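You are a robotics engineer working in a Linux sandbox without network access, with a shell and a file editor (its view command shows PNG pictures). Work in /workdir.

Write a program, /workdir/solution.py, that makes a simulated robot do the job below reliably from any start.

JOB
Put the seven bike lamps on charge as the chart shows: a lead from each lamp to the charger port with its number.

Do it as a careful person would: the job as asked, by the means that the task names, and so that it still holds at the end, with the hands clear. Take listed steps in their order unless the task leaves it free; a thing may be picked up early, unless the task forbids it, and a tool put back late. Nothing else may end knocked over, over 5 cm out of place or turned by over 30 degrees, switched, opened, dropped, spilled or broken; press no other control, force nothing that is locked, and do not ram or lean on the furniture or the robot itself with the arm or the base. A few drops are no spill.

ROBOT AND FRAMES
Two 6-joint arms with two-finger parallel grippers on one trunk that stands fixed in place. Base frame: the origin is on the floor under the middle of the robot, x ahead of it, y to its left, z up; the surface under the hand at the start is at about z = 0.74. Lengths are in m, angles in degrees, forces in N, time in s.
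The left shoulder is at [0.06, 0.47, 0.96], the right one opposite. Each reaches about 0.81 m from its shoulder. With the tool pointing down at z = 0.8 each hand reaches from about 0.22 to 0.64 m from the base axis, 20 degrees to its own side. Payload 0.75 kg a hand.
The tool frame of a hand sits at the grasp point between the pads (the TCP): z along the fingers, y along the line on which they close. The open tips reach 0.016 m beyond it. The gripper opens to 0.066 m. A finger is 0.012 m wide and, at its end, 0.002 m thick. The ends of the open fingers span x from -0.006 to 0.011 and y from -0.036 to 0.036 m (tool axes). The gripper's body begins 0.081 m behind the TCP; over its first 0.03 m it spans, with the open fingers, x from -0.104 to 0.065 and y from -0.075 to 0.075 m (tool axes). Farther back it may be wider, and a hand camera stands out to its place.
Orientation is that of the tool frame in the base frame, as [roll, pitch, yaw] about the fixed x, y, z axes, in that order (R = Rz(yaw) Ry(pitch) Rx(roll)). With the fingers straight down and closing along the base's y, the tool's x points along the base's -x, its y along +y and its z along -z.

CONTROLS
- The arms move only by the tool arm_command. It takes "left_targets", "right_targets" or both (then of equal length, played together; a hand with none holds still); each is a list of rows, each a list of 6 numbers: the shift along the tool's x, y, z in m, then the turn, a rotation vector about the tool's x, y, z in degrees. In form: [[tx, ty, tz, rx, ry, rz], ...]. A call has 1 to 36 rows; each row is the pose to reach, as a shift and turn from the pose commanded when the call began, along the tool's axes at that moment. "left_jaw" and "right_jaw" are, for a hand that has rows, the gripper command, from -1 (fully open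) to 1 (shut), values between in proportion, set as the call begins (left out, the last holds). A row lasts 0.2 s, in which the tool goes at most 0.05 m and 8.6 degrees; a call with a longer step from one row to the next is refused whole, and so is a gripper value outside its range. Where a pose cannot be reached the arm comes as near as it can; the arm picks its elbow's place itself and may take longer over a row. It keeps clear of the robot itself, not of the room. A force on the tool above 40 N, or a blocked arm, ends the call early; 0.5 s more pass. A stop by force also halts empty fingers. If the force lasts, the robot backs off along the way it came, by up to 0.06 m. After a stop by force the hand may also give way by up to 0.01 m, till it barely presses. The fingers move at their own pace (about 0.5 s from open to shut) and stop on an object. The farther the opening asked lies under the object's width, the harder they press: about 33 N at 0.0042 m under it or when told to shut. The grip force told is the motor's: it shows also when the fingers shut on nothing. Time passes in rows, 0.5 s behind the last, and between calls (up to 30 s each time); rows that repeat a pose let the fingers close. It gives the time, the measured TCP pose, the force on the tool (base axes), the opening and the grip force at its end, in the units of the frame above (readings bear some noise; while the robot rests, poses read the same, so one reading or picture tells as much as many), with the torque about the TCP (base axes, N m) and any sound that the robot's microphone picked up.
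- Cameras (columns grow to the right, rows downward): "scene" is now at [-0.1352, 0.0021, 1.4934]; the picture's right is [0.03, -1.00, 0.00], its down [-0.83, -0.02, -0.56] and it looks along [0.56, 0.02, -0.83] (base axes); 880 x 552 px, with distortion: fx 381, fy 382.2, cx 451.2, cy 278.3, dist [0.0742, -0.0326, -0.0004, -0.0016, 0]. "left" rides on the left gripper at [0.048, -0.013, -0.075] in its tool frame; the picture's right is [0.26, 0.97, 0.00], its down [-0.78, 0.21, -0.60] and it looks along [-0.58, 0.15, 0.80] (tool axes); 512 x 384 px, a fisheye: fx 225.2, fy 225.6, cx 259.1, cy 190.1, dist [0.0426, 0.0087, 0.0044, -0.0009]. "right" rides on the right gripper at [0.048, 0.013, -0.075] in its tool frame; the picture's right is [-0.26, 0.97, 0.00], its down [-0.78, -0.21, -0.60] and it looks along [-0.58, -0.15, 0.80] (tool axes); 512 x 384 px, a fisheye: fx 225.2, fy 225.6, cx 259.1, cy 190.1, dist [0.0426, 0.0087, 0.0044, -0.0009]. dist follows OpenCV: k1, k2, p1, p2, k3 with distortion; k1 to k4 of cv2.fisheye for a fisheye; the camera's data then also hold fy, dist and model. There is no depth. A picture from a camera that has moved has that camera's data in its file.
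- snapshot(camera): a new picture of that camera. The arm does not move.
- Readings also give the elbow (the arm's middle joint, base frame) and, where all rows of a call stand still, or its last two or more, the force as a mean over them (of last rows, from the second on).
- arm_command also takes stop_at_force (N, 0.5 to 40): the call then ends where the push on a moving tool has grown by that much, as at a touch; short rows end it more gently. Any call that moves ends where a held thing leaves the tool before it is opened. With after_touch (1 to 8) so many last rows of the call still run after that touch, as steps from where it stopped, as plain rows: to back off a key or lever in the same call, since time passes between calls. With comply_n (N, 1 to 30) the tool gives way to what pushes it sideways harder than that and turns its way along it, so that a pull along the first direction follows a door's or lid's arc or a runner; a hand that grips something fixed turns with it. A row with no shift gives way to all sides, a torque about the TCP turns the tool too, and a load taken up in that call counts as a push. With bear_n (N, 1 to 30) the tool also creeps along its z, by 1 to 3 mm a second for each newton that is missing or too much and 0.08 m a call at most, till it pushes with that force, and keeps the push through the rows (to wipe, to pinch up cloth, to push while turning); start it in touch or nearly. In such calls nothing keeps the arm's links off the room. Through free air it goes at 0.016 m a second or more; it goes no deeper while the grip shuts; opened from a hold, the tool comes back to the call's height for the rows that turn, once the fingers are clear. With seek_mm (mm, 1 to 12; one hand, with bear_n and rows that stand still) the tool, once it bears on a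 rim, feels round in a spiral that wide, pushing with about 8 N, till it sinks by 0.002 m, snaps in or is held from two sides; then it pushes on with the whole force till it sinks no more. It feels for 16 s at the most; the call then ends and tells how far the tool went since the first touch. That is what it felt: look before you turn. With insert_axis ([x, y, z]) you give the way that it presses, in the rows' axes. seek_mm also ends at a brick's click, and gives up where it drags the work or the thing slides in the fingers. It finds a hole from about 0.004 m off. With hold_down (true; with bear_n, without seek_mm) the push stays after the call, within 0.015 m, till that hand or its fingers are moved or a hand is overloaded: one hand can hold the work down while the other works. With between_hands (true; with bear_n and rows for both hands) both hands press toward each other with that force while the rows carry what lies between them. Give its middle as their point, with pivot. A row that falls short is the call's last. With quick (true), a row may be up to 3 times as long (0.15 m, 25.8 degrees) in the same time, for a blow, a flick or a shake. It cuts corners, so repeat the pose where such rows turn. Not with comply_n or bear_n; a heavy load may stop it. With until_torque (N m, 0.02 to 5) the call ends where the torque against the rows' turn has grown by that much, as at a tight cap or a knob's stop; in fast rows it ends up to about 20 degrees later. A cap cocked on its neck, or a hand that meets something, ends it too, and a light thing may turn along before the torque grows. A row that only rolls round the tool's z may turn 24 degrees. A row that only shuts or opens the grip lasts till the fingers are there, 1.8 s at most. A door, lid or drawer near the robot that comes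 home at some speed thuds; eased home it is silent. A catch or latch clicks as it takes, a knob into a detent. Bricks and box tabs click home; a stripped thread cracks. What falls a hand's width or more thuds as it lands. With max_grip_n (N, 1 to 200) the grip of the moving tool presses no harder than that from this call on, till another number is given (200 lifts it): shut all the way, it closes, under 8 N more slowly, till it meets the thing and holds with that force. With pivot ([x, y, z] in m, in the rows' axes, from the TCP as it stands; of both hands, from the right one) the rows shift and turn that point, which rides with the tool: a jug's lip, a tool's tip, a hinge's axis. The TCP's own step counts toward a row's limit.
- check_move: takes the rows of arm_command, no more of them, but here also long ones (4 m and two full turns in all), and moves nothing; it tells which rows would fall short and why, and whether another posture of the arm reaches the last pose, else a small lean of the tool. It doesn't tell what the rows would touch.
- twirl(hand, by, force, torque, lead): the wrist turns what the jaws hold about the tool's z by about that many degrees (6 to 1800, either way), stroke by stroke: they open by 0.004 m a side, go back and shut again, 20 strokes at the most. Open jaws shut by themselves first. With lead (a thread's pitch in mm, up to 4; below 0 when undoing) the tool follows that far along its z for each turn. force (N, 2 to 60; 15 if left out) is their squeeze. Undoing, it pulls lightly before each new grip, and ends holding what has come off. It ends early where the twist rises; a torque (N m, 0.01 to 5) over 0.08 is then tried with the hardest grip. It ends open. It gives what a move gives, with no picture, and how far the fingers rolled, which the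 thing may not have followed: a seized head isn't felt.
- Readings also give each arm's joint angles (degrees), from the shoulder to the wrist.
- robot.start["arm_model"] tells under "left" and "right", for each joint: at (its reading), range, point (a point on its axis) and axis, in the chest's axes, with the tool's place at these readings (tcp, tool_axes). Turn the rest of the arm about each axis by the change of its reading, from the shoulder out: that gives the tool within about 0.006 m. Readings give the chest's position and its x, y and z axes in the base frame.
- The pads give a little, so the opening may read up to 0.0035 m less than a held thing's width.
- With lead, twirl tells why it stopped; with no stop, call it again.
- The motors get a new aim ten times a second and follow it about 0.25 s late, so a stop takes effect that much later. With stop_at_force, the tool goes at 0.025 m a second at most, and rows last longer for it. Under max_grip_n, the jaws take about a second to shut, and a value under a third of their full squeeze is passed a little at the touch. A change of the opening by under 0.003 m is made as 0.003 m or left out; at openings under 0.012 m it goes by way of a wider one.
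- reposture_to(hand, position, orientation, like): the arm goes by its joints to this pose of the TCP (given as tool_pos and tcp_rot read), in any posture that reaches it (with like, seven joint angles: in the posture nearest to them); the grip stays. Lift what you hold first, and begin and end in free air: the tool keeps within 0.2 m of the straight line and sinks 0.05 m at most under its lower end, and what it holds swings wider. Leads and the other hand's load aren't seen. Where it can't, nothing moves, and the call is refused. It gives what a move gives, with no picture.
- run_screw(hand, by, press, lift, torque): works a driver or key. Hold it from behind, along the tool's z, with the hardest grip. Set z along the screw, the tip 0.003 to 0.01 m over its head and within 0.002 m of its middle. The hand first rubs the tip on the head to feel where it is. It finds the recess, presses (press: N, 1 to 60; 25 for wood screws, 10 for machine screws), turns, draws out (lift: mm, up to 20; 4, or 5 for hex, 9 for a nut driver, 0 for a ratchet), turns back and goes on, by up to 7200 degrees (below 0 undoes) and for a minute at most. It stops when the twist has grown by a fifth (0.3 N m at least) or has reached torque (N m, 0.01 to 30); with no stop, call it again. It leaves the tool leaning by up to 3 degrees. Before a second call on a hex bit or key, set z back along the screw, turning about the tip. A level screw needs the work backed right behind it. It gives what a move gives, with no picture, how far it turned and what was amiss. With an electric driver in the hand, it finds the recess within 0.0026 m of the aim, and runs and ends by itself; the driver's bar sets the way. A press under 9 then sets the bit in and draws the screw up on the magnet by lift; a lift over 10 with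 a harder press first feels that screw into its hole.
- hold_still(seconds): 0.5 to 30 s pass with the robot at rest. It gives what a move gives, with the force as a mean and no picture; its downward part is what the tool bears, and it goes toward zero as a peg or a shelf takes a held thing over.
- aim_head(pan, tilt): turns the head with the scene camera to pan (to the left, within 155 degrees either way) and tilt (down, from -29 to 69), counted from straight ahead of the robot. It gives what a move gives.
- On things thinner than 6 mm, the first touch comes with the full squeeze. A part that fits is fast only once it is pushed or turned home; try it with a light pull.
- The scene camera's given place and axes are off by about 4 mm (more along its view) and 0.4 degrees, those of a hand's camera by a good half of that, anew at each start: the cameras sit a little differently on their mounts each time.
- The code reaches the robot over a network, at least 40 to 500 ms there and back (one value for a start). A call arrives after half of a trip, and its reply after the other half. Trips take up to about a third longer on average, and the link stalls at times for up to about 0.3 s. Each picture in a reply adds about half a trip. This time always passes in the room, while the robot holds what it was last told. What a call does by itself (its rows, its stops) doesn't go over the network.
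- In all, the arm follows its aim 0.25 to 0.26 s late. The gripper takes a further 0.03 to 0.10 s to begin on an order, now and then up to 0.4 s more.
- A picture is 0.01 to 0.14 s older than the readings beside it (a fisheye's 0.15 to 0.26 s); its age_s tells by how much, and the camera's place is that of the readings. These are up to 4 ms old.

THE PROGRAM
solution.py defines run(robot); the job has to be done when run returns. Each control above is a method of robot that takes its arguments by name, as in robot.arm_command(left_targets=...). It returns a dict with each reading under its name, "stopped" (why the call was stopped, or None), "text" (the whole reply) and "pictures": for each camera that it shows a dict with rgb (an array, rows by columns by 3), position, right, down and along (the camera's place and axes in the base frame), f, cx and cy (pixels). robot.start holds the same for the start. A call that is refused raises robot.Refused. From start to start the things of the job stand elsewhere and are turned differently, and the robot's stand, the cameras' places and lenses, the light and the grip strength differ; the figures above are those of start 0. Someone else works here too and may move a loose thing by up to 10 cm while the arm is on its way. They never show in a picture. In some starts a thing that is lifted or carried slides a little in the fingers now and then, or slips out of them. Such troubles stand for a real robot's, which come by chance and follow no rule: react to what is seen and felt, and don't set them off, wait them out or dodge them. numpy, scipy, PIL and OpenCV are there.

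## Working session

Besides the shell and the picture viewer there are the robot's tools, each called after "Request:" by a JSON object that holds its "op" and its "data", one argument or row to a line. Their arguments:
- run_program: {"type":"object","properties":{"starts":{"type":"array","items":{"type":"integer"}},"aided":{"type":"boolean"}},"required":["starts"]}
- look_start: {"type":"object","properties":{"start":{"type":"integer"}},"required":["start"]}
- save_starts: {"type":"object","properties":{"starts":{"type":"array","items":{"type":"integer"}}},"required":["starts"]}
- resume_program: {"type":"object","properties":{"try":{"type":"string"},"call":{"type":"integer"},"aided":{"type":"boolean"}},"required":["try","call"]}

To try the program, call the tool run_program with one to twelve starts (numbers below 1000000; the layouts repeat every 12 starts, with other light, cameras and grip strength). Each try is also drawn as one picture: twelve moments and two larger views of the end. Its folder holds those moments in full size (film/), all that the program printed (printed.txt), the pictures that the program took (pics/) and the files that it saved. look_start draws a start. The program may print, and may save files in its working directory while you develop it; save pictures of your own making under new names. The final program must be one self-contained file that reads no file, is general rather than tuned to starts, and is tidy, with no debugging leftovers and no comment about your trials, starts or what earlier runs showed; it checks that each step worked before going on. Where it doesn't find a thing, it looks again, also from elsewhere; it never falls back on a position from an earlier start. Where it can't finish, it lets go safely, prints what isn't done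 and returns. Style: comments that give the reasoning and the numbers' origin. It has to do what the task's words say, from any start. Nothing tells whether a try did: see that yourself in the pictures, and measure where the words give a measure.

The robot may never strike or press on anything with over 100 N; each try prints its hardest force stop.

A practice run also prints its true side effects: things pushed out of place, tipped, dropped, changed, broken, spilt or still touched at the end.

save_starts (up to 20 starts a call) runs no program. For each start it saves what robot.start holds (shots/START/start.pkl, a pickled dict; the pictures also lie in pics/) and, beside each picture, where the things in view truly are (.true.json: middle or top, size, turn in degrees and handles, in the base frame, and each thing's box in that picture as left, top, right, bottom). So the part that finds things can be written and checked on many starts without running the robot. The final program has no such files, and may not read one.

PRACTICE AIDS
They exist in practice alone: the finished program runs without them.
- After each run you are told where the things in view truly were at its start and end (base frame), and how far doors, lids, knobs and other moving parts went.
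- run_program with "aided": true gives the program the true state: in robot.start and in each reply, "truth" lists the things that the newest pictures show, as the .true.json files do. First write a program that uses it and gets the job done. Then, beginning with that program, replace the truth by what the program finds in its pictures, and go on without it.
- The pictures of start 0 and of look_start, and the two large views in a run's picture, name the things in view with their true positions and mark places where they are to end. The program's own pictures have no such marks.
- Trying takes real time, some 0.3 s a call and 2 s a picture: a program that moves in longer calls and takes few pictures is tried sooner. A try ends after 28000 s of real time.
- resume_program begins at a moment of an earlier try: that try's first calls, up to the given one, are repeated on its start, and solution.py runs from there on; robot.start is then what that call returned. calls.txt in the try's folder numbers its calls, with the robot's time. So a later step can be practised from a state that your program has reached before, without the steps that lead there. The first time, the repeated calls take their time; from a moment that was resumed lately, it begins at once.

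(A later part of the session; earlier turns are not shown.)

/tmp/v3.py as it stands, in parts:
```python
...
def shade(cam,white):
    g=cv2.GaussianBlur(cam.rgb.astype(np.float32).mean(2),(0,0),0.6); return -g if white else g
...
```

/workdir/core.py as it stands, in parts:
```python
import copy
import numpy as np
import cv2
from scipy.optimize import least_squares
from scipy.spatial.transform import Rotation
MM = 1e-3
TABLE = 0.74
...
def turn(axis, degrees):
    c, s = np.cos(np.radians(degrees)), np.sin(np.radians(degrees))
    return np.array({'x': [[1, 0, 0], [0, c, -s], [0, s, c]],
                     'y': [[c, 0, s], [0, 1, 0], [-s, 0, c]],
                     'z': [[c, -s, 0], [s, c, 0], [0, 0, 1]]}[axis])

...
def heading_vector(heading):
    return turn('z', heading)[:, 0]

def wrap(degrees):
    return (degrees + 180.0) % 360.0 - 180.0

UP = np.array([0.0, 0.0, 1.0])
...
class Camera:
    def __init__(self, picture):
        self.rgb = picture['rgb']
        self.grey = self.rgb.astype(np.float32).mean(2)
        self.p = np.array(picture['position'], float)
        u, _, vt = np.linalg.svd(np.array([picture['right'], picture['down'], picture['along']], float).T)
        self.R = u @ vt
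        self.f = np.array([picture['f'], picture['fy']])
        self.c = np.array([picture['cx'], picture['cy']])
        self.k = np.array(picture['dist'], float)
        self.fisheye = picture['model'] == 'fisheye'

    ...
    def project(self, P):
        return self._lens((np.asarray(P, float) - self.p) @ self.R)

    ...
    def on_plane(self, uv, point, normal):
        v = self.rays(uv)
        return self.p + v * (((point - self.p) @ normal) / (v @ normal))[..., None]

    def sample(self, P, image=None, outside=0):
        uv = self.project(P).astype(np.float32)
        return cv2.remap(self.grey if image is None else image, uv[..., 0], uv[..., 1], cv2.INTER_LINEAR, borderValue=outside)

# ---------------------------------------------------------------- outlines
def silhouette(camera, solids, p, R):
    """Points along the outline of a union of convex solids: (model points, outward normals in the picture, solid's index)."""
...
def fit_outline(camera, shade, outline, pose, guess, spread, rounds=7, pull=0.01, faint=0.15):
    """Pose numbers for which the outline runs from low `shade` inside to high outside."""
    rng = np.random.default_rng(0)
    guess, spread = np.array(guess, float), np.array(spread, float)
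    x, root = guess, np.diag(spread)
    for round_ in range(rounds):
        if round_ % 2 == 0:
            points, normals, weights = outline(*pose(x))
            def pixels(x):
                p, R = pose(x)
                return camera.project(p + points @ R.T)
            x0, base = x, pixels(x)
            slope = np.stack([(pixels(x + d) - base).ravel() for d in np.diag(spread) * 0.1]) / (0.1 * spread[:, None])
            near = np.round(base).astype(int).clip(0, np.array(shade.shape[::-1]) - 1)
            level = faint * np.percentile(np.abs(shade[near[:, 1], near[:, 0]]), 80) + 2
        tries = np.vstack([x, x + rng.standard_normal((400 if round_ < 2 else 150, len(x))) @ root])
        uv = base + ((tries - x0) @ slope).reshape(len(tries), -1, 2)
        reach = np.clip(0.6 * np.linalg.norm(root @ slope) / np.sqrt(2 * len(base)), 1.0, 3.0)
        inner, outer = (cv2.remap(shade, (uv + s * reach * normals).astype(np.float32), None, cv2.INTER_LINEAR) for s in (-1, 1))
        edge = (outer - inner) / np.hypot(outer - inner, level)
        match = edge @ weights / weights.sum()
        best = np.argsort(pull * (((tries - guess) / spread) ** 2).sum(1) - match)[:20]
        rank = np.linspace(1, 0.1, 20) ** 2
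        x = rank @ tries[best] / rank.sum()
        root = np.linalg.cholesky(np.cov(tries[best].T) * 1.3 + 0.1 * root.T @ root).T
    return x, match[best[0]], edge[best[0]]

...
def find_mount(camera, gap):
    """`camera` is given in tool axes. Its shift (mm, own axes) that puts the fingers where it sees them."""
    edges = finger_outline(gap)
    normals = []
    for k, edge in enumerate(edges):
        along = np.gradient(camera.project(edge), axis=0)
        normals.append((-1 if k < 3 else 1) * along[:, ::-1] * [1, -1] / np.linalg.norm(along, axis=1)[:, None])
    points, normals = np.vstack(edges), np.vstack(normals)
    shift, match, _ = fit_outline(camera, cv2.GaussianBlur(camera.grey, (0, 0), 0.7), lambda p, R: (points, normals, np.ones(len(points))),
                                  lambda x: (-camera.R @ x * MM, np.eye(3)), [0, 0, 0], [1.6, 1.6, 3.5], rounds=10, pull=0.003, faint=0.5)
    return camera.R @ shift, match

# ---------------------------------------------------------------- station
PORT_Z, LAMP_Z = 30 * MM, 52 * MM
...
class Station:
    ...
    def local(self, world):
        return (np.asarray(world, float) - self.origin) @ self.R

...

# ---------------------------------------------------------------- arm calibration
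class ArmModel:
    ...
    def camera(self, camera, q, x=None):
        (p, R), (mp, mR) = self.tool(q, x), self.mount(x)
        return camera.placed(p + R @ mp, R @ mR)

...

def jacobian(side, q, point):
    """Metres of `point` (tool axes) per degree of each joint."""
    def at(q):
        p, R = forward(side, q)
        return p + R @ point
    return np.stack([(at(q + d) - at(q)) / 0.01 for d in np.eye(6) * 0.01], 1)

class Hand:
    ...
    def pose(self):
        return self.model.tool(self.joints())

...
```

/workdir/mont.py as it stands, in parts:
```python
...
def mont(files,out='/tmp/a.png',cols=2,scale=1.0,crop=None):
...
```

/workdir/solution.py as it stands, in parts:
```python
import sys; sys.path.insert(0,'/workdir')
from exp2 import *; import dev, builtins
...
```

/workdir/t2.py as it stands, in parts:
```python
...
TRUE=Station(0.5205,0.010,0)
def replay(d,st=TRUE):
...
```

```bash
cd /workdir
mkdir -p src && python - <<'E'
s=open('core.py').read()
a=s.index('# ---------------------------------------------------------------- outlines'); b=s.index('# ---------------------------------------------------------------- station'); c=s.index('# ---------------------------------------------------------------- arm calibration'); d=s.index('def jacobian')
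open('src/1_geometry.py','w').write(s[:a].replace('import copy\n','import copy\nimport functools\nimport itertools\n').replace('import least_squares','import least_squares, linear_sum_assignment'))
open('src/2_outlines.py','w').write(s[a:b]); open('src/3_station.py','w').write(s[b:c]); open('src/5_model.py','w').write(s[c:d]); open('src/6_hand.py','w').write(s[d:])
E
cat >> src/2_outlines.py <<'E'
def finger_solids(gap):
    wedge = [(8.1, 0, 16.4), (-1.8, 0, 16), (8.1, 1, 16.4), (-1.8, 1, 16), (21, 0, -50), (21, 28, -50), (-24, 0, -50), (-24, 9, -50)]
    root = [(x, y, z) for x, z in ((20, -38), (26, -43), (29, -50), (29, -80), (-30, -80), (-22, -50)) for y in (4, 28)]
    return [(np.array(solid) + [0, gap / 2 / MM, 0]) * [1, side, 1] * MM for solid in (wedge, root) for side in (1, -1)]

def cover(camera, solids, p, R, grow):
    """The pixels that the solids hide, widened by `grow` pixels."""
    mask = np.zeros(camera.grey.shape, np.uint8)
    for cloud in solids:
        between = (cloud[:, None] + cloud[None]).reshape(-1, 3) / 2 if len(cloud) < 20 else cloud
        ring = cv2.convexHull(np.round(camera.project(p + between @ R.T) * 16).astype(np.int32))
        cv2.fillConvexPoly(mask, ring, 1, shift=4)
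    return cv2.dilate(mask, cv2.getStructuringElement(cv2.MORPH_ELLIPSE, (2 * grow + 1,) * 2))

def open_view(camera, gap, p, R):
    """1 where a hand's picture shows the room, 0 on its fingers and outside the fisheye's circle."""
    v, u = np.indices(camera.grey.shape)
    inside = np.hypot(u - camera.c[0], v - camera.c[1]) < 1.12 * camera.f[0]
    return (inside & (cover(camera, finger_solids(gap), p, R, 1) == 0)).astype(np.float32)

E
cat > src/4_plugs.py <<'E'
# ---------------------------------------------------------------- plugs
def block(length, width, height, radius):
    a = np.radians([0, 30, 60, 90])
    octant = np.array([[np.cos(u) * np.cos(v), np.sin(u) * np.cos(v), np.sin(v)] for v in a[:3] for u in a] + [[0, 0, 1]])
    signs = np.array(list(itertools.product((1, -1), repeat=3)))
    return (signs[:, None] * (np.array([length, width, height]) / 2 - radius + radius * octant)).reshape(-1, 3) * MM

def drum(*rings):
    a = np.radians(np.arange(0, 360, 15))
    return np.vstack([np.c_[np.full(len(a), x), d / 2 * np.cos(a), d / 2 * np.sin(a)] for x, d in rings]) * MM

BODY = 26 * MM

class Kind:
    def __init__(self, name, white, width, height, tongue):
        self.name, self.white = name, white
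        self.width, self.height, self.tongue = width * MM, height * MM, tongue * MM
        self.tip = np.array([BODY / 2 + self.tongue, 0, 0])
        body = drum((-13, width - 1), (-12.5, width), (12.5, width), (13, width - 1)) if width == height else block(26.4, width, height, 1.7)
        self.solids = [body, drum((-13, 7.6), (-23, 5.6)), drum((-23, 3.6), (-29, 3.6))]

BLACK_WIDE, ROUND = Kind('black wide', False, 18, 10, 9), Kind('round', False, 11.5, 11.5, 10)
WHITE_WIDE, SMALL = Kind('white wide', True, 18, 10, 9), Kind('small flat', True, 13, 9, 6)
KINDS = (BLACK_WIDE, ROUND, WHITE_WIDE, SMALL)

def lying(kind, place):
    return np.array([place[0], place[1], TABLE + kind.height / 2]), turn('z', place[2])

def fit_plug(camera, kind, pose, guess, spread, rounds=7):
    """Pose numbers of a plug and how much of its outline is borne out (0 to 1); the fingers' share is left out."""
    def outline(p, R):
        points, normals, _ = silhouette(camera, kind.solids, p, R)
        return points, normals, camera.sample((p + points @ R.T)[None], camera.clear)[0] + 1e-4
    x, match, _ = fit_outline(camera, camera.shade[kind.white], outline, pose, guess, spread, rounds, faint=0.04 if kind.white else 0.12)
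    return x, match * min(1.0, outline(*pose(x))[2].mean() / 0.5)

def fit_lying(camera, kind, place, spread=(3 * MM, 3 * MM, 7), rounds=7):
    return fit_plug(camera, kind, functools.partial(lying, kind), place, spread, rounds)

class TopView:
    """A picture laid flat at the plugs' mid-height, with maps of what is blacker and whiter than the table."""
    def __init__(self, camera, station, low, high, step=MM):
        X, Y = np.meshgrid(np.arange(low[0], high[0], step), np.arange(low[1], high[1], step), indexing='ij')
        self.low, self.step = np.array(low), step
        self.points = P = np.stack([X, Y, np.full_like(X, TABLE + 5 * MM)], -1)
        ray = P - camera.p
        self.seen = (camera.sample(P, camera.clear) > 0.99) & (np.hypot(ray[..., 0], ray[..., 1]) < -1.3 * ray[..., 2]) \
            & (station.local(P)[..., 0] < 0.012)
        level = camera.sample(P, -camera.shade[True])
        weight = self.seen.astype(np.float32) + 1e-6
        filled = np.where(self.seen, level, cv2.blur(level * weight, (81, 81)) / cv2.blur(weight, (81, 81)))
        ground = cv2.medianBlur(filled.clip(0, 255).astype(np.uint8), 51).astype(np.float32) + 0.5
        headroom = np.minimum(0.16 * ground, 0.6 * (np.percentile(-camera.shade[True], 99.9) - ground)).clip(4)
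        self.ink = {False: ((0.8 - level / ground) / 0.25).clip(0, 1) * self.seen,
                    True: ((level - ground) / headroom * 1.4 - 0.4).clip(0, 1) * self.seen}

@functools.cache
def stencil(kind, heading):
    x, y = turn('z', -heading)[:2, :2] @ np.indices((71, 71)).reshape(2, -1).__sub__(35) * MM
    def shape(grow):
        return ((np.abs(x) < BODY / 2 + grow) & (np.abs(y) < kind.width / 2 + grow)) | ((x < 0) & (x > -0.032) & (np.abs(y) < 2.5 * MM + grow))
    inner, ring = shape(0), shape(7 * MM) & ~shape(2.5 * MM) & ((x < 0) | (np.abs(y) > 6 * MM))
    return (inner / inner.sum() - ring / ring.sum()).reshape(71, 71).astype(np.float32)

def find_plugs(camera, station):
    """The plugs that lie on the table in a hand's picture: (kind, [x, y, heading], match)."""
    top = TopView(camera, station, (0.18, camera.p[1] - 0.33), (station.origin[0] + 0.03, camera.p[1] + 0.33))
    headings = np.arange(-180, 180, 15)
    found = []
    for white in (False, True):
        kinds = [kind for kind in KINDS if kind.white == white]
        scores = np.array([[cv2.filter2D(top.ink[white], -1, stencil(kind, h), borderType=cv2.BORDER_CONSTANT) for h in headings] for kind in kinds])
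        best = scores.max((0, 1))
        for i, j in np.argwhere((best > 0.33) & (best == cv2.dilate(best, np.ones((15, 15))))):
            fits = []
            for kind, score in zip(kinds, scores):
                i0, j0 = max(i - 4, 0), max(j - 4, 0)
                near = score[:, i0:i + 5, j0:j + 5]
                k, a, b = np.unravel_index(near.argmax(), near.shape)
                for heading in (headings[k], headings[k] + 180):
                    place, match = fit_lying(camera, kind, [*top.points[i0 + a, j0 + b, :2], heading], (3 * MM, 3 * MM, 9))
                    fits.append((kind, np.r_[place[:2], wrap(place[2])], match))
            found.append(max(fits, key=lambda fit: fit[2]))
    return found, top

E
python - <<'E'
s=open('/workdir/src/1_geometry.py').read()
s=s.replace("""        self.p = np.array(picture['position'], float)
""","""        self.shade = {False: cv2.GaussianBlur(self.grey, (0, 0), 0.6), True: -cv2.GaussianBlur(self.rgb.min(2).astype(np.float32), (0, 0), 0.6)}
        self.clear = np.ones_like(self.grey)
        self.p = np.array(picture['position'], float)
""")
open('/workdir/src/1_geometry.py','w').write(s)
E
cat > build.sh <<'E'
cd /workdir; cat src/[0-9]*.py > core.py
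E
sh build.sh
cat > /tmp/v8.py <<'E'
import sys; sys.path.insert(0,'/workdir')
from t2 import *
import time
ims=[]; allm=[]
for s in map(int,sys.argv[1].split(',')):
    out,R=replay('runs/010_start%d'%s)
    for i in map(int,sys.argv[2].split(',')):
        o=out[i]; cam=o['cam']; cam.clear=open_view(cam,o['gap'],*o['tool'])
        t=time.time(); found,top=find_plugs(cam,TRUE); t=time.time()-t
        im=cv2.resize((cam.rgb*(0.7+0.3*cam.clear[...,None])).astype(np.uint8),None,fx=1.5,fy=1.5,interpolation=cv2.INTER_CUBIC)
        txt=[]
        for k,pl,m in found:
            p,Rr=lying(k,pl); pts=silhouette(cam,k.solids,p,Rr)[0]
            for u in cam.project(p+pts@Rr.T)[::2]: im[int(np.clip(u[1]*1.5+.75,0,575)),int(np.clip(u[0]*1.5+.75,0,767))]=(255,0,0)
            txt.append((cam.project(p)*1.5,'%s%d'%({'black wide':'B','round':'r','white wide':'W','small flat':'s'}[k.name],m*100)))
        im=im[::-1,::-1].copy()
        for u,x in txt: cv2.putText(im,x,(int(767-u[0])-15,int(575-u[1])-22),0,.45,(0,0,255),1)
        ims.append(im[290:]); print('%.1f'%t,end=' ')
mont(ims,cols=2)
E
python /tmp/v8.py 24,27,29 13,24,26,28
```

```text
2.0 1.7 2.0 2.6 2.1 2.5 2.4 2.8 2.1 2.2 3.4 2.4 
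```

View /tmp/a.png

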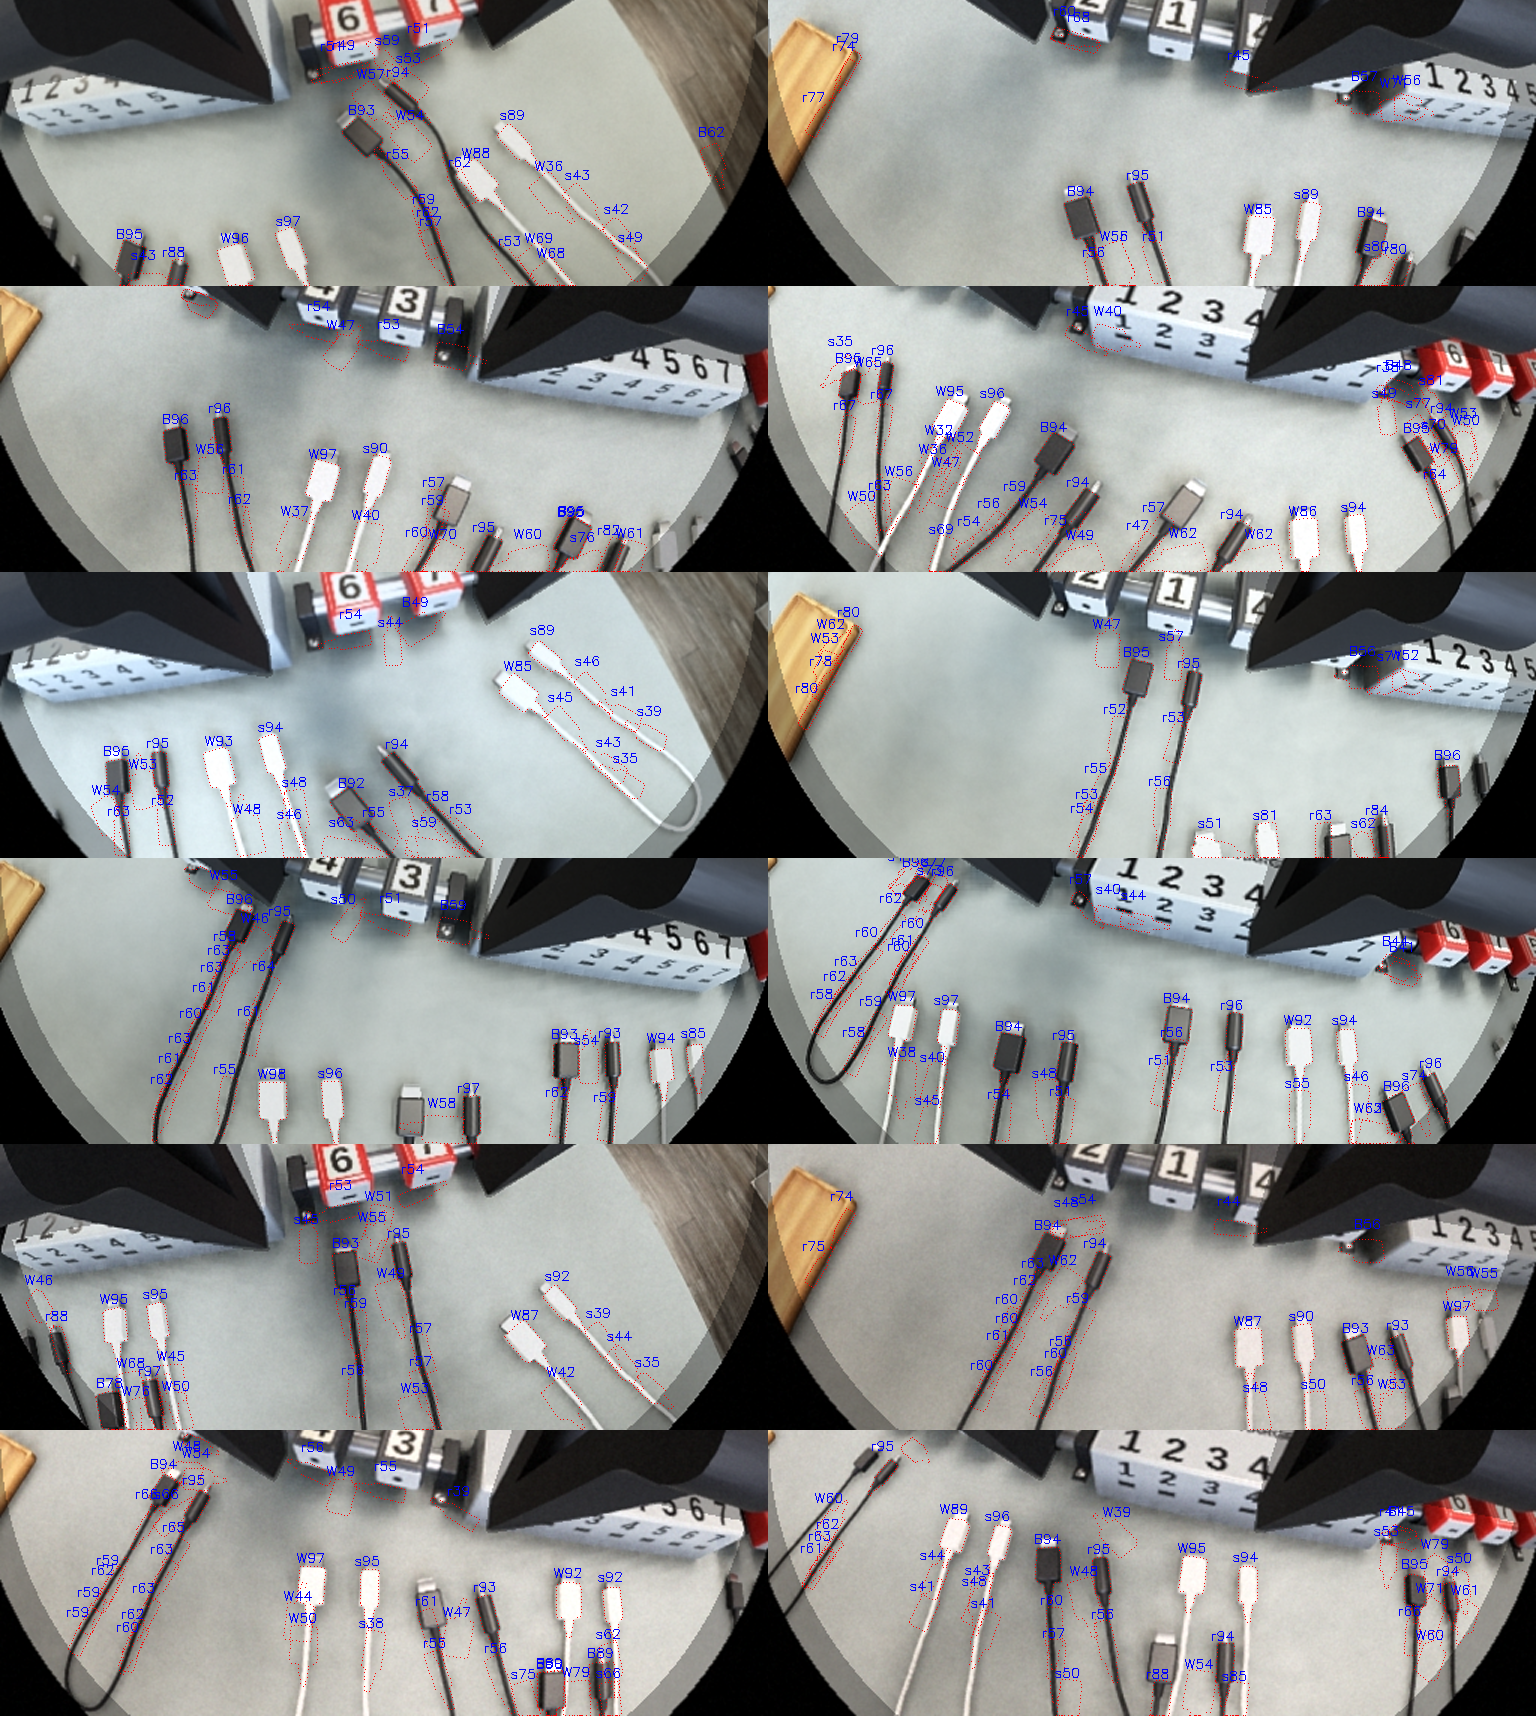

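```bash
cd /workdir && python - <<'E'
s=open('src/4_plugs.py').read()
a=s.index('def fit_plug')
s=s[:a]+'''def fit_plug(camera, kind, pose, guess, spread, rounds=7):
    """Pose numbers of a plug, how well the picture bears its outline out (0 to 1), and the share of it in open view."""
    def outline(p, R):
        points, normals, _ = silhouette(camera, kind.solids, p, R)
        return points, normals, camera.sample((p + points @ R.T)[None], camera.clear)[0] + 1e-4
    x, match = fit_outline(camera, camera.shade[kind.white], outline, pose, guess, spread, rounds, faint=0.04 if kind.white else 0.12)
    return x, match, outline(*pose(x))[2].mean()

def fit_lying(camera, kind, place, spread=(3 * MM, 3 * MM, 9), rounds=7):
    return fit_plug(camera, kind, functools.partial(lying, kind), place, spread, rounds)

class TopView:
    """A picture laid flat at the plugs' mid-height, with maps of what is blacker and whiter than the table."""
    def __init__(self, camera, station, low, high):
        X, Y = np.meshgrid(np.arange(low[0], high[0], MM), np.arange(low[1], high[1], MM), indexing='ij')
        self.points = P = np.stack([X, Y, np.full_like(X, TABLE + 5 * MM)], -1)
        ray = P - camera.p
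        self.seen = (camera.sample(P, camera.clear) > 0.99) & (np.hypot(ray[..., 0], ray[..., 1]) < -1.2 * ray[..., 2]) \\
            & (station.local(P)[..., 0] < 0.012)
        level = camera.sample(P, -camera.shade[True])
        weight = self.seen.astype(np.float32) + 1e-6
        filled = np.where(self.seen, level, cv2.blur(level * weight, (81, 81)) / cv2.blur(weight, (81, 81)))
        ground = cv2.medianBlur(filled.clip(0, 255).astype(np.uint8), 51).astype(np.float32) + 0.5
        headroom = np.minimum(0.16 * ground, 0.6 * (np.percentile(-camera.shade[True], 99.9) - ground)).clip(4)
        self.ratio = level / ground
        self.ink = {False: ((0.92 - self.ratio) / 0.22).clip(0, 1) * self.seen,
                    True: ((level - ground) / headroom * 1.4 - 0.4).clip(0, 1) * self.seen}

@functools.cache
def stencil(kind, heading):
    x, y = turn('z', -heading)[:2, :2] @ (np.indices((71, 71)).reshape(2, -1) - 35) * MM
    def shape(grow):
        return ((np.abs(x) < BODY / 2 + grow) & (np.abs(y) < kind.width / 2 + grow)) | ((x < 0) & (x > -0.032) & (np.abs(y) < 2.5 * MM + grow))
    inner, ring = shape(0), shape(7 * MM) & ~shape(2.5 * MM) & ((x < 0) | (np.abs(y) > 6 * MM))
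    return (inner / inner.sum() - ring / ring.sum()).reshape(71, 71).astype(np.float32)

def find_plugs(camera, top):
    """The plugs that lie on the table in a hand's picture: (kind, [x, y, heading], match)."""
    headings = np.arange(-180, 180, 15)
    found = []
    for white in (False, True):
        kinds = [kind for kind in KINDS if kind.white == white]
        scores = np.array([[cv2.filter2D(top.ink[white], -1, stencil(kind, h), borderType=cv2.BORDER_CONSTANT) for h in headings] for kind in kinds])
        best = scores.max((0, 1)) * (cv2.blur(top.ink[white], (11, 11)) > 0.55)
        for i, j in np.argwhere((best > 0.3) & (best == cv2.dilate(best, np.ones((13, 13))))):
            i0, j0 = max(i - 4, 0), max(j - 4, 0)
            for kind, score in zip(kinds, scores):
                near = score[:, i0:i + 5, j0:j + 5]
                k, a, b = np.unravel_index(near.argmax(), near.shape)
                for heading in (headings[k], headings[k] + 180):
                    place, match, share = fit_lying(camera, kind, [*top.points[i0 + a, j0 + b, :2], heading])
                    if match > 0.68:
                        place, match, share = fit_lying(camera, kind, place, (1.5 * MM, 1.5 * MM, 4), 4)
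                        if share > 0.85 and has_colour(camera, kind, place, top):
                            found.append((kind, np.r_[place[:2], wrap(place[2])], match))
    return distinct(found)

def has_colour(camera, kind, place, top):
    p, R = lying(kind, place)
    face = p + np.array([[x, y, kind.height / 2 / MM - 1] for x in range(-10, 11, 4) for y in (-3, 0, 3)]) * MM @ R.T
    i, j = np.round((camera.on_plane(camera.project(face), top.points[0, 0], UP) - top.points[0, 0])[:, :2] / MM).astype(int).clip(0, np.array(top.seen.shape) - 1).T
    rgb = np.median(camera.sample(face[None], camera.rgb)[0], axis=0)
    return top.ink[kind.white][i, j].mean() > 0.4 and np.ptp(rgb) < 0.25 * rgb.max() + 12

def distinct(found):
    kept = []
    for one in sorted(found, key=lambda one: -one[2]):
        if all(np.linalg.norm(one[1][:2] - other[1][:2]) > 11 * MM for other in kept):
            kept.append(one)
    return kept

'''
open('src/4_plugs.py','w').write(s)
s=open('src/2_outlines.py').read()
s=s.replace("return x, match[best[0]], edge[best[0]]","return x, match[best[0]]").replace("shift, match, _ = fit","shift, match = fit")
open('src/2_outlines.py','w').write(s)
E
sh build.sh
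cat > /tmp/v9.py <<'E'
import sys; sys.path.insert(0,'/workdir')
from t2 import *
import time
tp=[];err=[];T=0;N=0
for s in range(24,32):
    out,R=replay('runs/010_start%d'%s)
    for i in (24,26,28,63):
        o=out[i]; cam=o['cam']; cam.clear=open_view(cam,o['gap'],*o['tool'])
        t=time.time(); top=TopView(cam,TRUE,(0.18,cam.p[1]-.32),(.55,cam.p[1]+.32)); found=find_plugs(cam,top); T+=time.time()-t; N+=1
        used=set()
        for t in o['truth']:
            if 'plug' not in t['name'] or t['centre'][2]>0.75: continue
            c=np.array(t['centre']); d=heading_vector(t['yaw']+90)
            m=[k for k,f in enumerate(found) if np.linalg.norm(f[1][:2]-c[:2])<0.008]
            ij=np.round((c+np.outer([-.03,0,.016],d)-top.points[0,0])[:,:2]/MM).astype(int).clip(0,np.array(top.seen.shape)-1)
            if m:
                k,pl,mm=found[m[0]]; used.add(m[0]); ok=t['name'].split()[0] in k.name and abs(wrap(pl[2]-t['yaw']-90))<15
                if not ok: print(s,i,'WRONG',t['name'],k.name,pl,mm)
                else: tp.append(mm); err.append(np.r_[(pl[:2]-c[:2])*1000,wrap(pl[2]-t['yaw']-90)])
                if mm<.8: print(s,i,'low',k.name,round(mm,2),pl[:2]*1000)
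            elif top.seen[ij[:,0],ij[:,1]].all(): print(s,i,'MISS',t['name'],c)
        for k,f in enumerate(found):
            if k not in used and not (f[0].white and f[1][1]<0 and f[2]>.82): print(s,i,'extra',f[0].name,f[1]*[1000,1000,1],round(f[2],2))
print(len(tp),np.percentile(tp,[0,2,10,50])*100,np.mean(err,0),np.std(err,0),T/N)
E
python /tmp/v9.py
```

```text
24 24 extra round [419.7 139.7   6.8] 0.69
24 26 MISS wide flat plug [0.4 0.1 0.7]
24 28 WRONG round plug black wide [ 0.5 -0.2 33.5] 0.87208956
24 28 extra white wide [ 461.  -190.3 -155. ] 0.79
24 28 extra small flat [ 500.9 -170.2   33.6] 0.79
24 28 extra round [402.6 286.4  30.8] 0.76
24 28 extra round [396.8 326.   20.5] 0.76
24 28 extra round [ 452.3 -170.    27.7] 0.7
24 63 extra white wide [518.2  32.6   1.1] 0.94
24 63 extra round [ 418.6  293.7 -132.1] 0.78
24 63 extra small flat [ 402.   -56.5 -168.5] 0.73
24 63 extra round [ 468.5 -152.  -159.3] 0.71
25 28 MISS wide flat plug [0.4 0.  0.7]
25 28 WRONG round plug round [   0.4    0.  -150.3] 0.6853275
25 28 low round 0.69 [398.1   3.2]
25 28 extra round [359.8 317.7 -14.9] 0.74
25 28 extra white wide [375.7 342.1 178.7] 0.69
25 63 extra round [428.9 352.9 164.7] 0.69
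26 24 MISS round plug [0.4 0.1 0.7]
26 24 extra round [439.8  92.  178.1] 0.88
26 24 extra white wide [427.5  75.1 169.8] 0.7
26 26 MISS wide flat plug [0.5 0.1 0.7]
26 63 extra white wide [ 438.3  351.  -169.5] 0.7
26 63 extra round [443.1 374.1   7.7] 0.69
27 26 MISS round plug [0.5 0.  0.7]
27 26 extra round [ 443.8    7.4 -177. ] 0.85
27 28 WRONG wide flat plug black wide [   0.4   -0.1 -140. ] 0.72100675
27 28 low black wide 0.72 [ 404.  -137.3]
27 28 extra white wide [505.1 296.1  -3.5] 0.77
27 28 extra small flat [490.9 300.    5.5] 0.73
27 63 WRONG round plug round [   0.4    0.  -166.3] 0.7499561
27 63 low round 0.75 [447.1   1.7]
27 63 WRONG small flat plug small flat [   0.4    0.2 -116.3] 0.7423954
27 63 low small flat 0.74 [399.6 201.1]
27 63 extra white wide [ 449.4  -49.2 -174.8] 0.72
28 24 extra round [463.2  66.1  18.4] 0.74
28 26 MISS wide flat plug [0.4 0.1 0.7]
28 28 extra round [403.8 308.   24.4] 0.78
28 28 extra round [393.2 340.    7.4] 0.75
28 28 extra white wide [ 387.3  320.8 -163.4] 0.74
28 28 extra round [ 448.3 -170.  -173.4] 0.69
28 63 MISS wide flat plug [0.5 0.1 0.7]
28 63 MISS round plug [0.4 0.1 0.7]
28 63 MISS wide flat plug [0.5 0.1 0.7]
28 63 extra round [396.9  84.1 151.3] 0.84
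28 63 extra small flat [389.6 105.1 135.7] 0.8
28 63 extra small flat [381.5 115.  136.2] 0.78
28 63 extra small flat [390.9  72.3 167. ] 0.77
28 63 extra round [419.8 288.3  63.7] 0.75
28 63 extra small flat [ 493.2 -146.4    9.6] 0.74
28 63 extra white wide [468.1  36.4 174. ] 0.72
28 63 extra small flat [ 467.5 -149.5  -22.4] 0.72
28 63 extra black wide [447.1  68.  -29.7] 0.69
28 63 extra round [505.7  51.1  10.1] 0.69
29 24 extra white wide [ 468.8   39.4 -171.4] 0.8
29 24 extra round [ 431.5  145.  -148.4] 0.69
29 26 WRONG round plug black wide [0.4 0.  5.7] 0.89312005
29 26 extra white wide [471.   40.    3.4] 0.93
29 26 extra round [445.6 348.7 176. ] 0.69
29 28 MISS wide flat plug [0.4 0.  0.7]
29 28 extra white wide [470.8  40.5   3.8] 0.96
29 28 extra white wide [ 507.  -185.6  -30.2] 0.8
29 28 extra round [ 481.3 -146.    12.5] 0.71
29 28 extra white wide [ 459.7 -170.1  170.3] 0.7
29 28 extra small flat [ 471.6 -174.6  176.2] 0.7
29 63 MISS wide flat plug [ 0.5 -0.2  0.7]
29 63 extra white wide [471.2  40.9   4.9] 0.87
29 63 extra round [ 479.4 -145.5   11.6] 0.78
29 63 extra white wide [449.2 369.1 172.8] 0.78
29 63 extra round [424.8 133.6  45.9] 0.74
29 63 extra white wide [ 398.    27.3 -176.6] 0.72
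29 63 extra round [ 394.8   82.7 -162. ] 0.69
29 63 extra round [421.9 390.1  -9.2] 0.69
30 24 MISS wide flat plug [0.4 0.2 0.7]
30 24 extra white wide [ 406.2  150.2 -179.8] 0.83
30 24 extra round [447.  171.9  21.8] 0.68
30 26 extra round [342.1 307.9 -12.8] 0.78
30 26 extra round [ 330.1  309.8 -179.1] 0.7
30 26 extra round [435.4  67.6 -14.9] 0.69
30 28 extra round [355.5 305.7 175. ] 0.8
30 28 extra white wide [352.2 328.1 169.2] 0.76
30 28 extra round [383.6 341.4 -24.3] 0.76
30 28 extra white wide [ 454.3 -173.8  168. ] 0.69
30 63 MISS wide flat plug [0.5 0.  0.7]
30 63 MISS wide flat plug [0.5 0.1 0.7]
30 63 extra small flat [463.6  32.   -4. ] 0.77
30 63 extra round [507.8  53.3   8.4] 0.69
31 24 extra round [459.8  99.3 177.2] 0.8
31 24 extra round [466.5 145.2   7.4] 0.71
31 26 WRONG round plug black wide [ 0.4  0.1 25.7] 0.77024055
31 26 low black wide 0.77 [404.8  96.8]
31 26 low black wide 0.69 [475.1 135.3]
31 26 extra round [464.7  98.5   4.6] 0.74
31 26 extra round [ 333.5  331.3 -142.5] 0.69
31 28 WRONG round plug black wide [ 0.4  0.1 20.7] 0.7906602
31 28 low black wide 0.79 [405.1  96.4]
31 28 extra white wide [349.4 320.8  -2.7] 0.78
31 28 extra round [397.2  88.4  16.2] 0.71
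31 28 extra white wide [ 370.9  330.  -159.8] 0.7
31 28 extra round [ 351.9  340.9 -158. ] 0.69
31 63 WRONG round plug black wide [ 0.4  0.1 21.5] 0.8331981
31 63 WRONG small flat plug small flat [ 0.5  0.2 30.1] 0.9754199
31 63 extra white wide [513.6  32.3  -0.8] 0.86
31 63 extra round [373.4 345.8   5.7] 0.74
191 [69.2 85.3 90.6 94.8] [1.1 0.  0.1] [1.  0.8 1.2] 2.684139057993889
```

```bash
cd /workdir && cat > /tmp/v10.py <<'E'
import sys; sys.path.insert(0,'/workdir')
from t2 import *
ims=[]
for s,i,x,y in ((24,26,.42,.13),(25,28,.41,.04),(26,26,.45,.13),(28,26,.45,.13),(28,63,.45,.08),(29,26,.44,.03),(30,63,.46,.06),(30,24,.42,.16),(31,26,.41,.1),(31,63,.45,.2),(27,63,.42,.2),(29,63,.47,-.15)):
    if not ims or s!=last: out,R=replay('runs/010_start%d'%s); last=s
    o=out[i]; cam=o['cam']; cam.clear=open_view(cam,o['gap'],*o['tool'])
    top=TopView(cam,TRUE,(x-.07,y-.07),(x+.07,y+.07))
    im=cam.sample(top.points,cam.rgb)[::-1,::-1]; ink=np.dstack([top.ink[False],top.ink[True],top.seen*.4])[::-1,::-1]
    ims.append(np.hstack([im,(ink*255).astype(np.uint8)])[:140,:280].copy())
mont(ims,cols=3,scale=2)
E
python /tmp/v10.py
```

```text
(no output)
```

View /tmp/a.png

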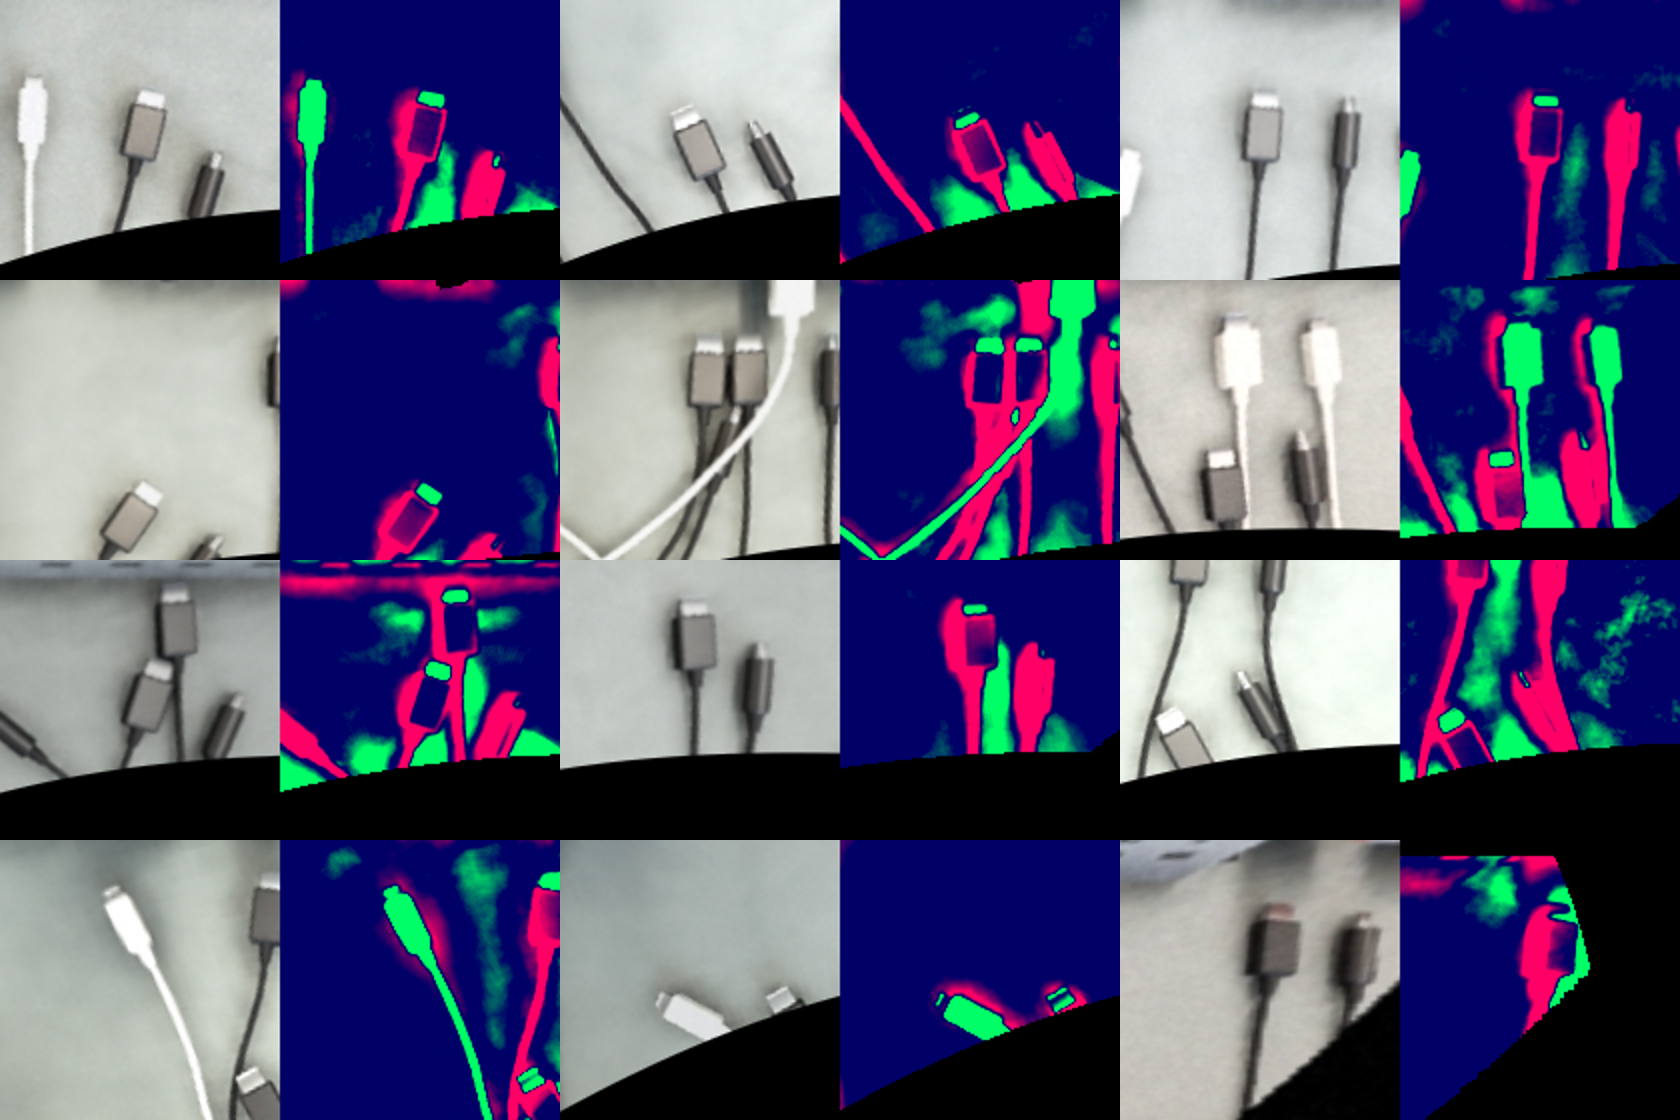

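```bash
cd /workdir && python - <<'E'
s=open('src/4_plugs.py').read()
a=s.index("        weight = self.seen.astype(np.float32) + 1e-6"); b=s.index("@functools.cache")
s=s[:a]+'''        smooth = cv2.GaussianBlur(level, (0, 0), 1.2)
        edges = cv2.morphologyEx(smooth, cv2.MORPH_GRADIENT, np.ones((5, 5))) > 0.09 * smooth
        bare = self.seen & (cv2.distanceTransform((~edges).astype(np.uint8), cv2.DIST_L2, 3) > 6)
        weight = bare.astype(np.float32) + 1e-4 * self.seen + 1e-12
        ground = sum(k * cv2.GaussianBlur(level * weight, (0, 0), s) for k, s in ((1, 7), (0.02, 25))) \\
            / sum(k * cv2.GaussianBlur(weight, (0, 0), s) for k, s in ((1, 7), (0.02, 25))) + 0.5
        headroom = np.minimum(0.14 * ground, 0.6 * (np.percentile(-camera.shade[True], 99.9) - ground)).clip(4)
        self.ratio = level / ground
        self.ink = {False: ((0.93 - self.ratio) / 0.2).clip(0, 1) * self.seen,
                    True: ((level - ground) / headroom * 1.3 - 0.3).clip(0, 1) * self.seen}

'''+s[b:]
s=s.replace("< -1.2 * ray","< -1.05 * ray").replace("if match > 0.68:","if match > 0.7:").replace("if share > 0.85 and has","if match > 0.78 and share > 0.93 and has")
open('src/4_plugs.py','w').write(s)
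E
sh build.sh; python /tmp/v9.py
```

```text
24 24 MISS round plug [0.4 0.3 0.7]
24 26 MISS wide flat plug [0.4 0.1 0.7]
24 28 MISS wide flat plug [0.4 0.1 0.7]
24 28 extra round [ 413.   296.1 -149.4] 0.8
24 63 MISS wide flat plug [0.4 0.1 0.7]
25 28 MISS round plug [0.5 0.1 0.7]
25 63 MISS round plug [0.4 0.3 0.7]
25 63 MISS wide flat plug [0.4 0.2 0.7]
26 24 MISS wide flat plug [0.5 0.1 0.7]
26 24 extra round [435.4  92.2 179.3] 0.81
26 26 MISS round plug [0.5 0.3 0.7]
26 26 MISS wide flat plug [0.5 0.1 0.7]
26 28 MISS wide flat plug [0.5 0.1 0.7]
26 63 WRONG round plug round [   0.5    0.3 -169.6] 0.8221748
27 26 MISS wide flat plug [0.5 0.3 0.7]
27 26 MISS round plug [0.5 0.3 0.7]
27 26 MISS round plug [0.5 0.  0.7]
27 26 extra round [ 443.6    7.4 -176.8] 0.85
27 28 MISS wide flat plug [0.4 0.2 0.7]
27 63 MISS wide flat plug [0.5 0.3 0.7]
27 63 MISS round plug [0.5 0.3 0.7]
28 24 MISS wide flat plug [0.5 0.1 0.7]
28 26 MISS round plug [0.5 0.  0.7]
28 26 extra round [461.2  18.6 179.3] 0.82
28 28 low round 0.8 [462.   14.5]
28 63 MISS wide flat plug [0.4 0.3 0.7]
28 63 MISS round plug [0.4 0.3 0.7]
28 63 MISS wide flat plug [0.5 0.1 0.7]
28 63 MISS round plug [0.4 0.1 0.7]
28 63 low black wide 0.79 [470.6  56.2]
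28 63 low round 0.78 [461.9  14.4]
28 63 extra round [394.   85.9 154.5] 0.81
29 24 MISS wide flat plug [0.5 0.4 0.7]
29 26 MISS wide flat plug [0.5 0.4 0.7]
29 26 WRONG round plug black wide [   0.4    0.  -165.4] 0.78321964
29 26 low black wide 0.78 [404.4   6.2]
29 26 extra white wide [471.   40.    3.4] 0.93
29 28 MISS wide flat plug [0.4 0.1 0.7]
29 28 MISS wide flat plug [ 0.5 -0.2  0.7]
29 28 extra white wide [470.8  40.5   3.8] 0.96
29 63 MISS wide flat plug [0.4 0.1 0.7]
29 63 extra white wide [471.2  40.9   4.9] 0.87
30 24 MISS wide flat plug [0.5 0.1 0.7]
30 26 MISS round plug [0.4 0.3 0.7]
30 26 extra round [342.  307.9 -12.9] 0.78
30 28 MISS round plug [0.4 0.3 0.7]
30 28 extra round [355.6 305.7 175. ] 0.8
30 63 MISS round plug [0.4 0.3 0.7]
30 63 MISS wide flat plug [0.5 0.  0.7]
30 63 MISS wide flat plug [0.5 0.1 0.7]
31 24 MISS wide flat plug [0.5 0.1 0.7]
31 26 MISS round plug [0.4 0.3 0.7]
31 26 MISS wide flat plug [0.5 0.1 0.7]
31 26 WRONG round plug black wide [ 0.5  0.1 -2.1] 0.7836304
31 26 low black wide 0.78 [477.  95.]
31 28 WRONG round plug black wide [ 0.4  0.1 20.6] 0.7888618
31 28 low black wide 0.79 [405.2  96.4]
31 28 MISS wide flat plug [0.5 0.3 0.7]
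31 63 WRONG round plug black wide [ 0.4  0.1 21.3] 0.8354038
31 63 MISS wide flat plug [0.5 0.1 0.7]
31 63 WRONG small flat plug small flat [ 0.5  0.2 30.1] 0.9754199
147 [78.5 82.8 90.  94.6] [ 1.2  0.1 -0. ] [1.3 0.7 1.3] 3.1445069015026093
```

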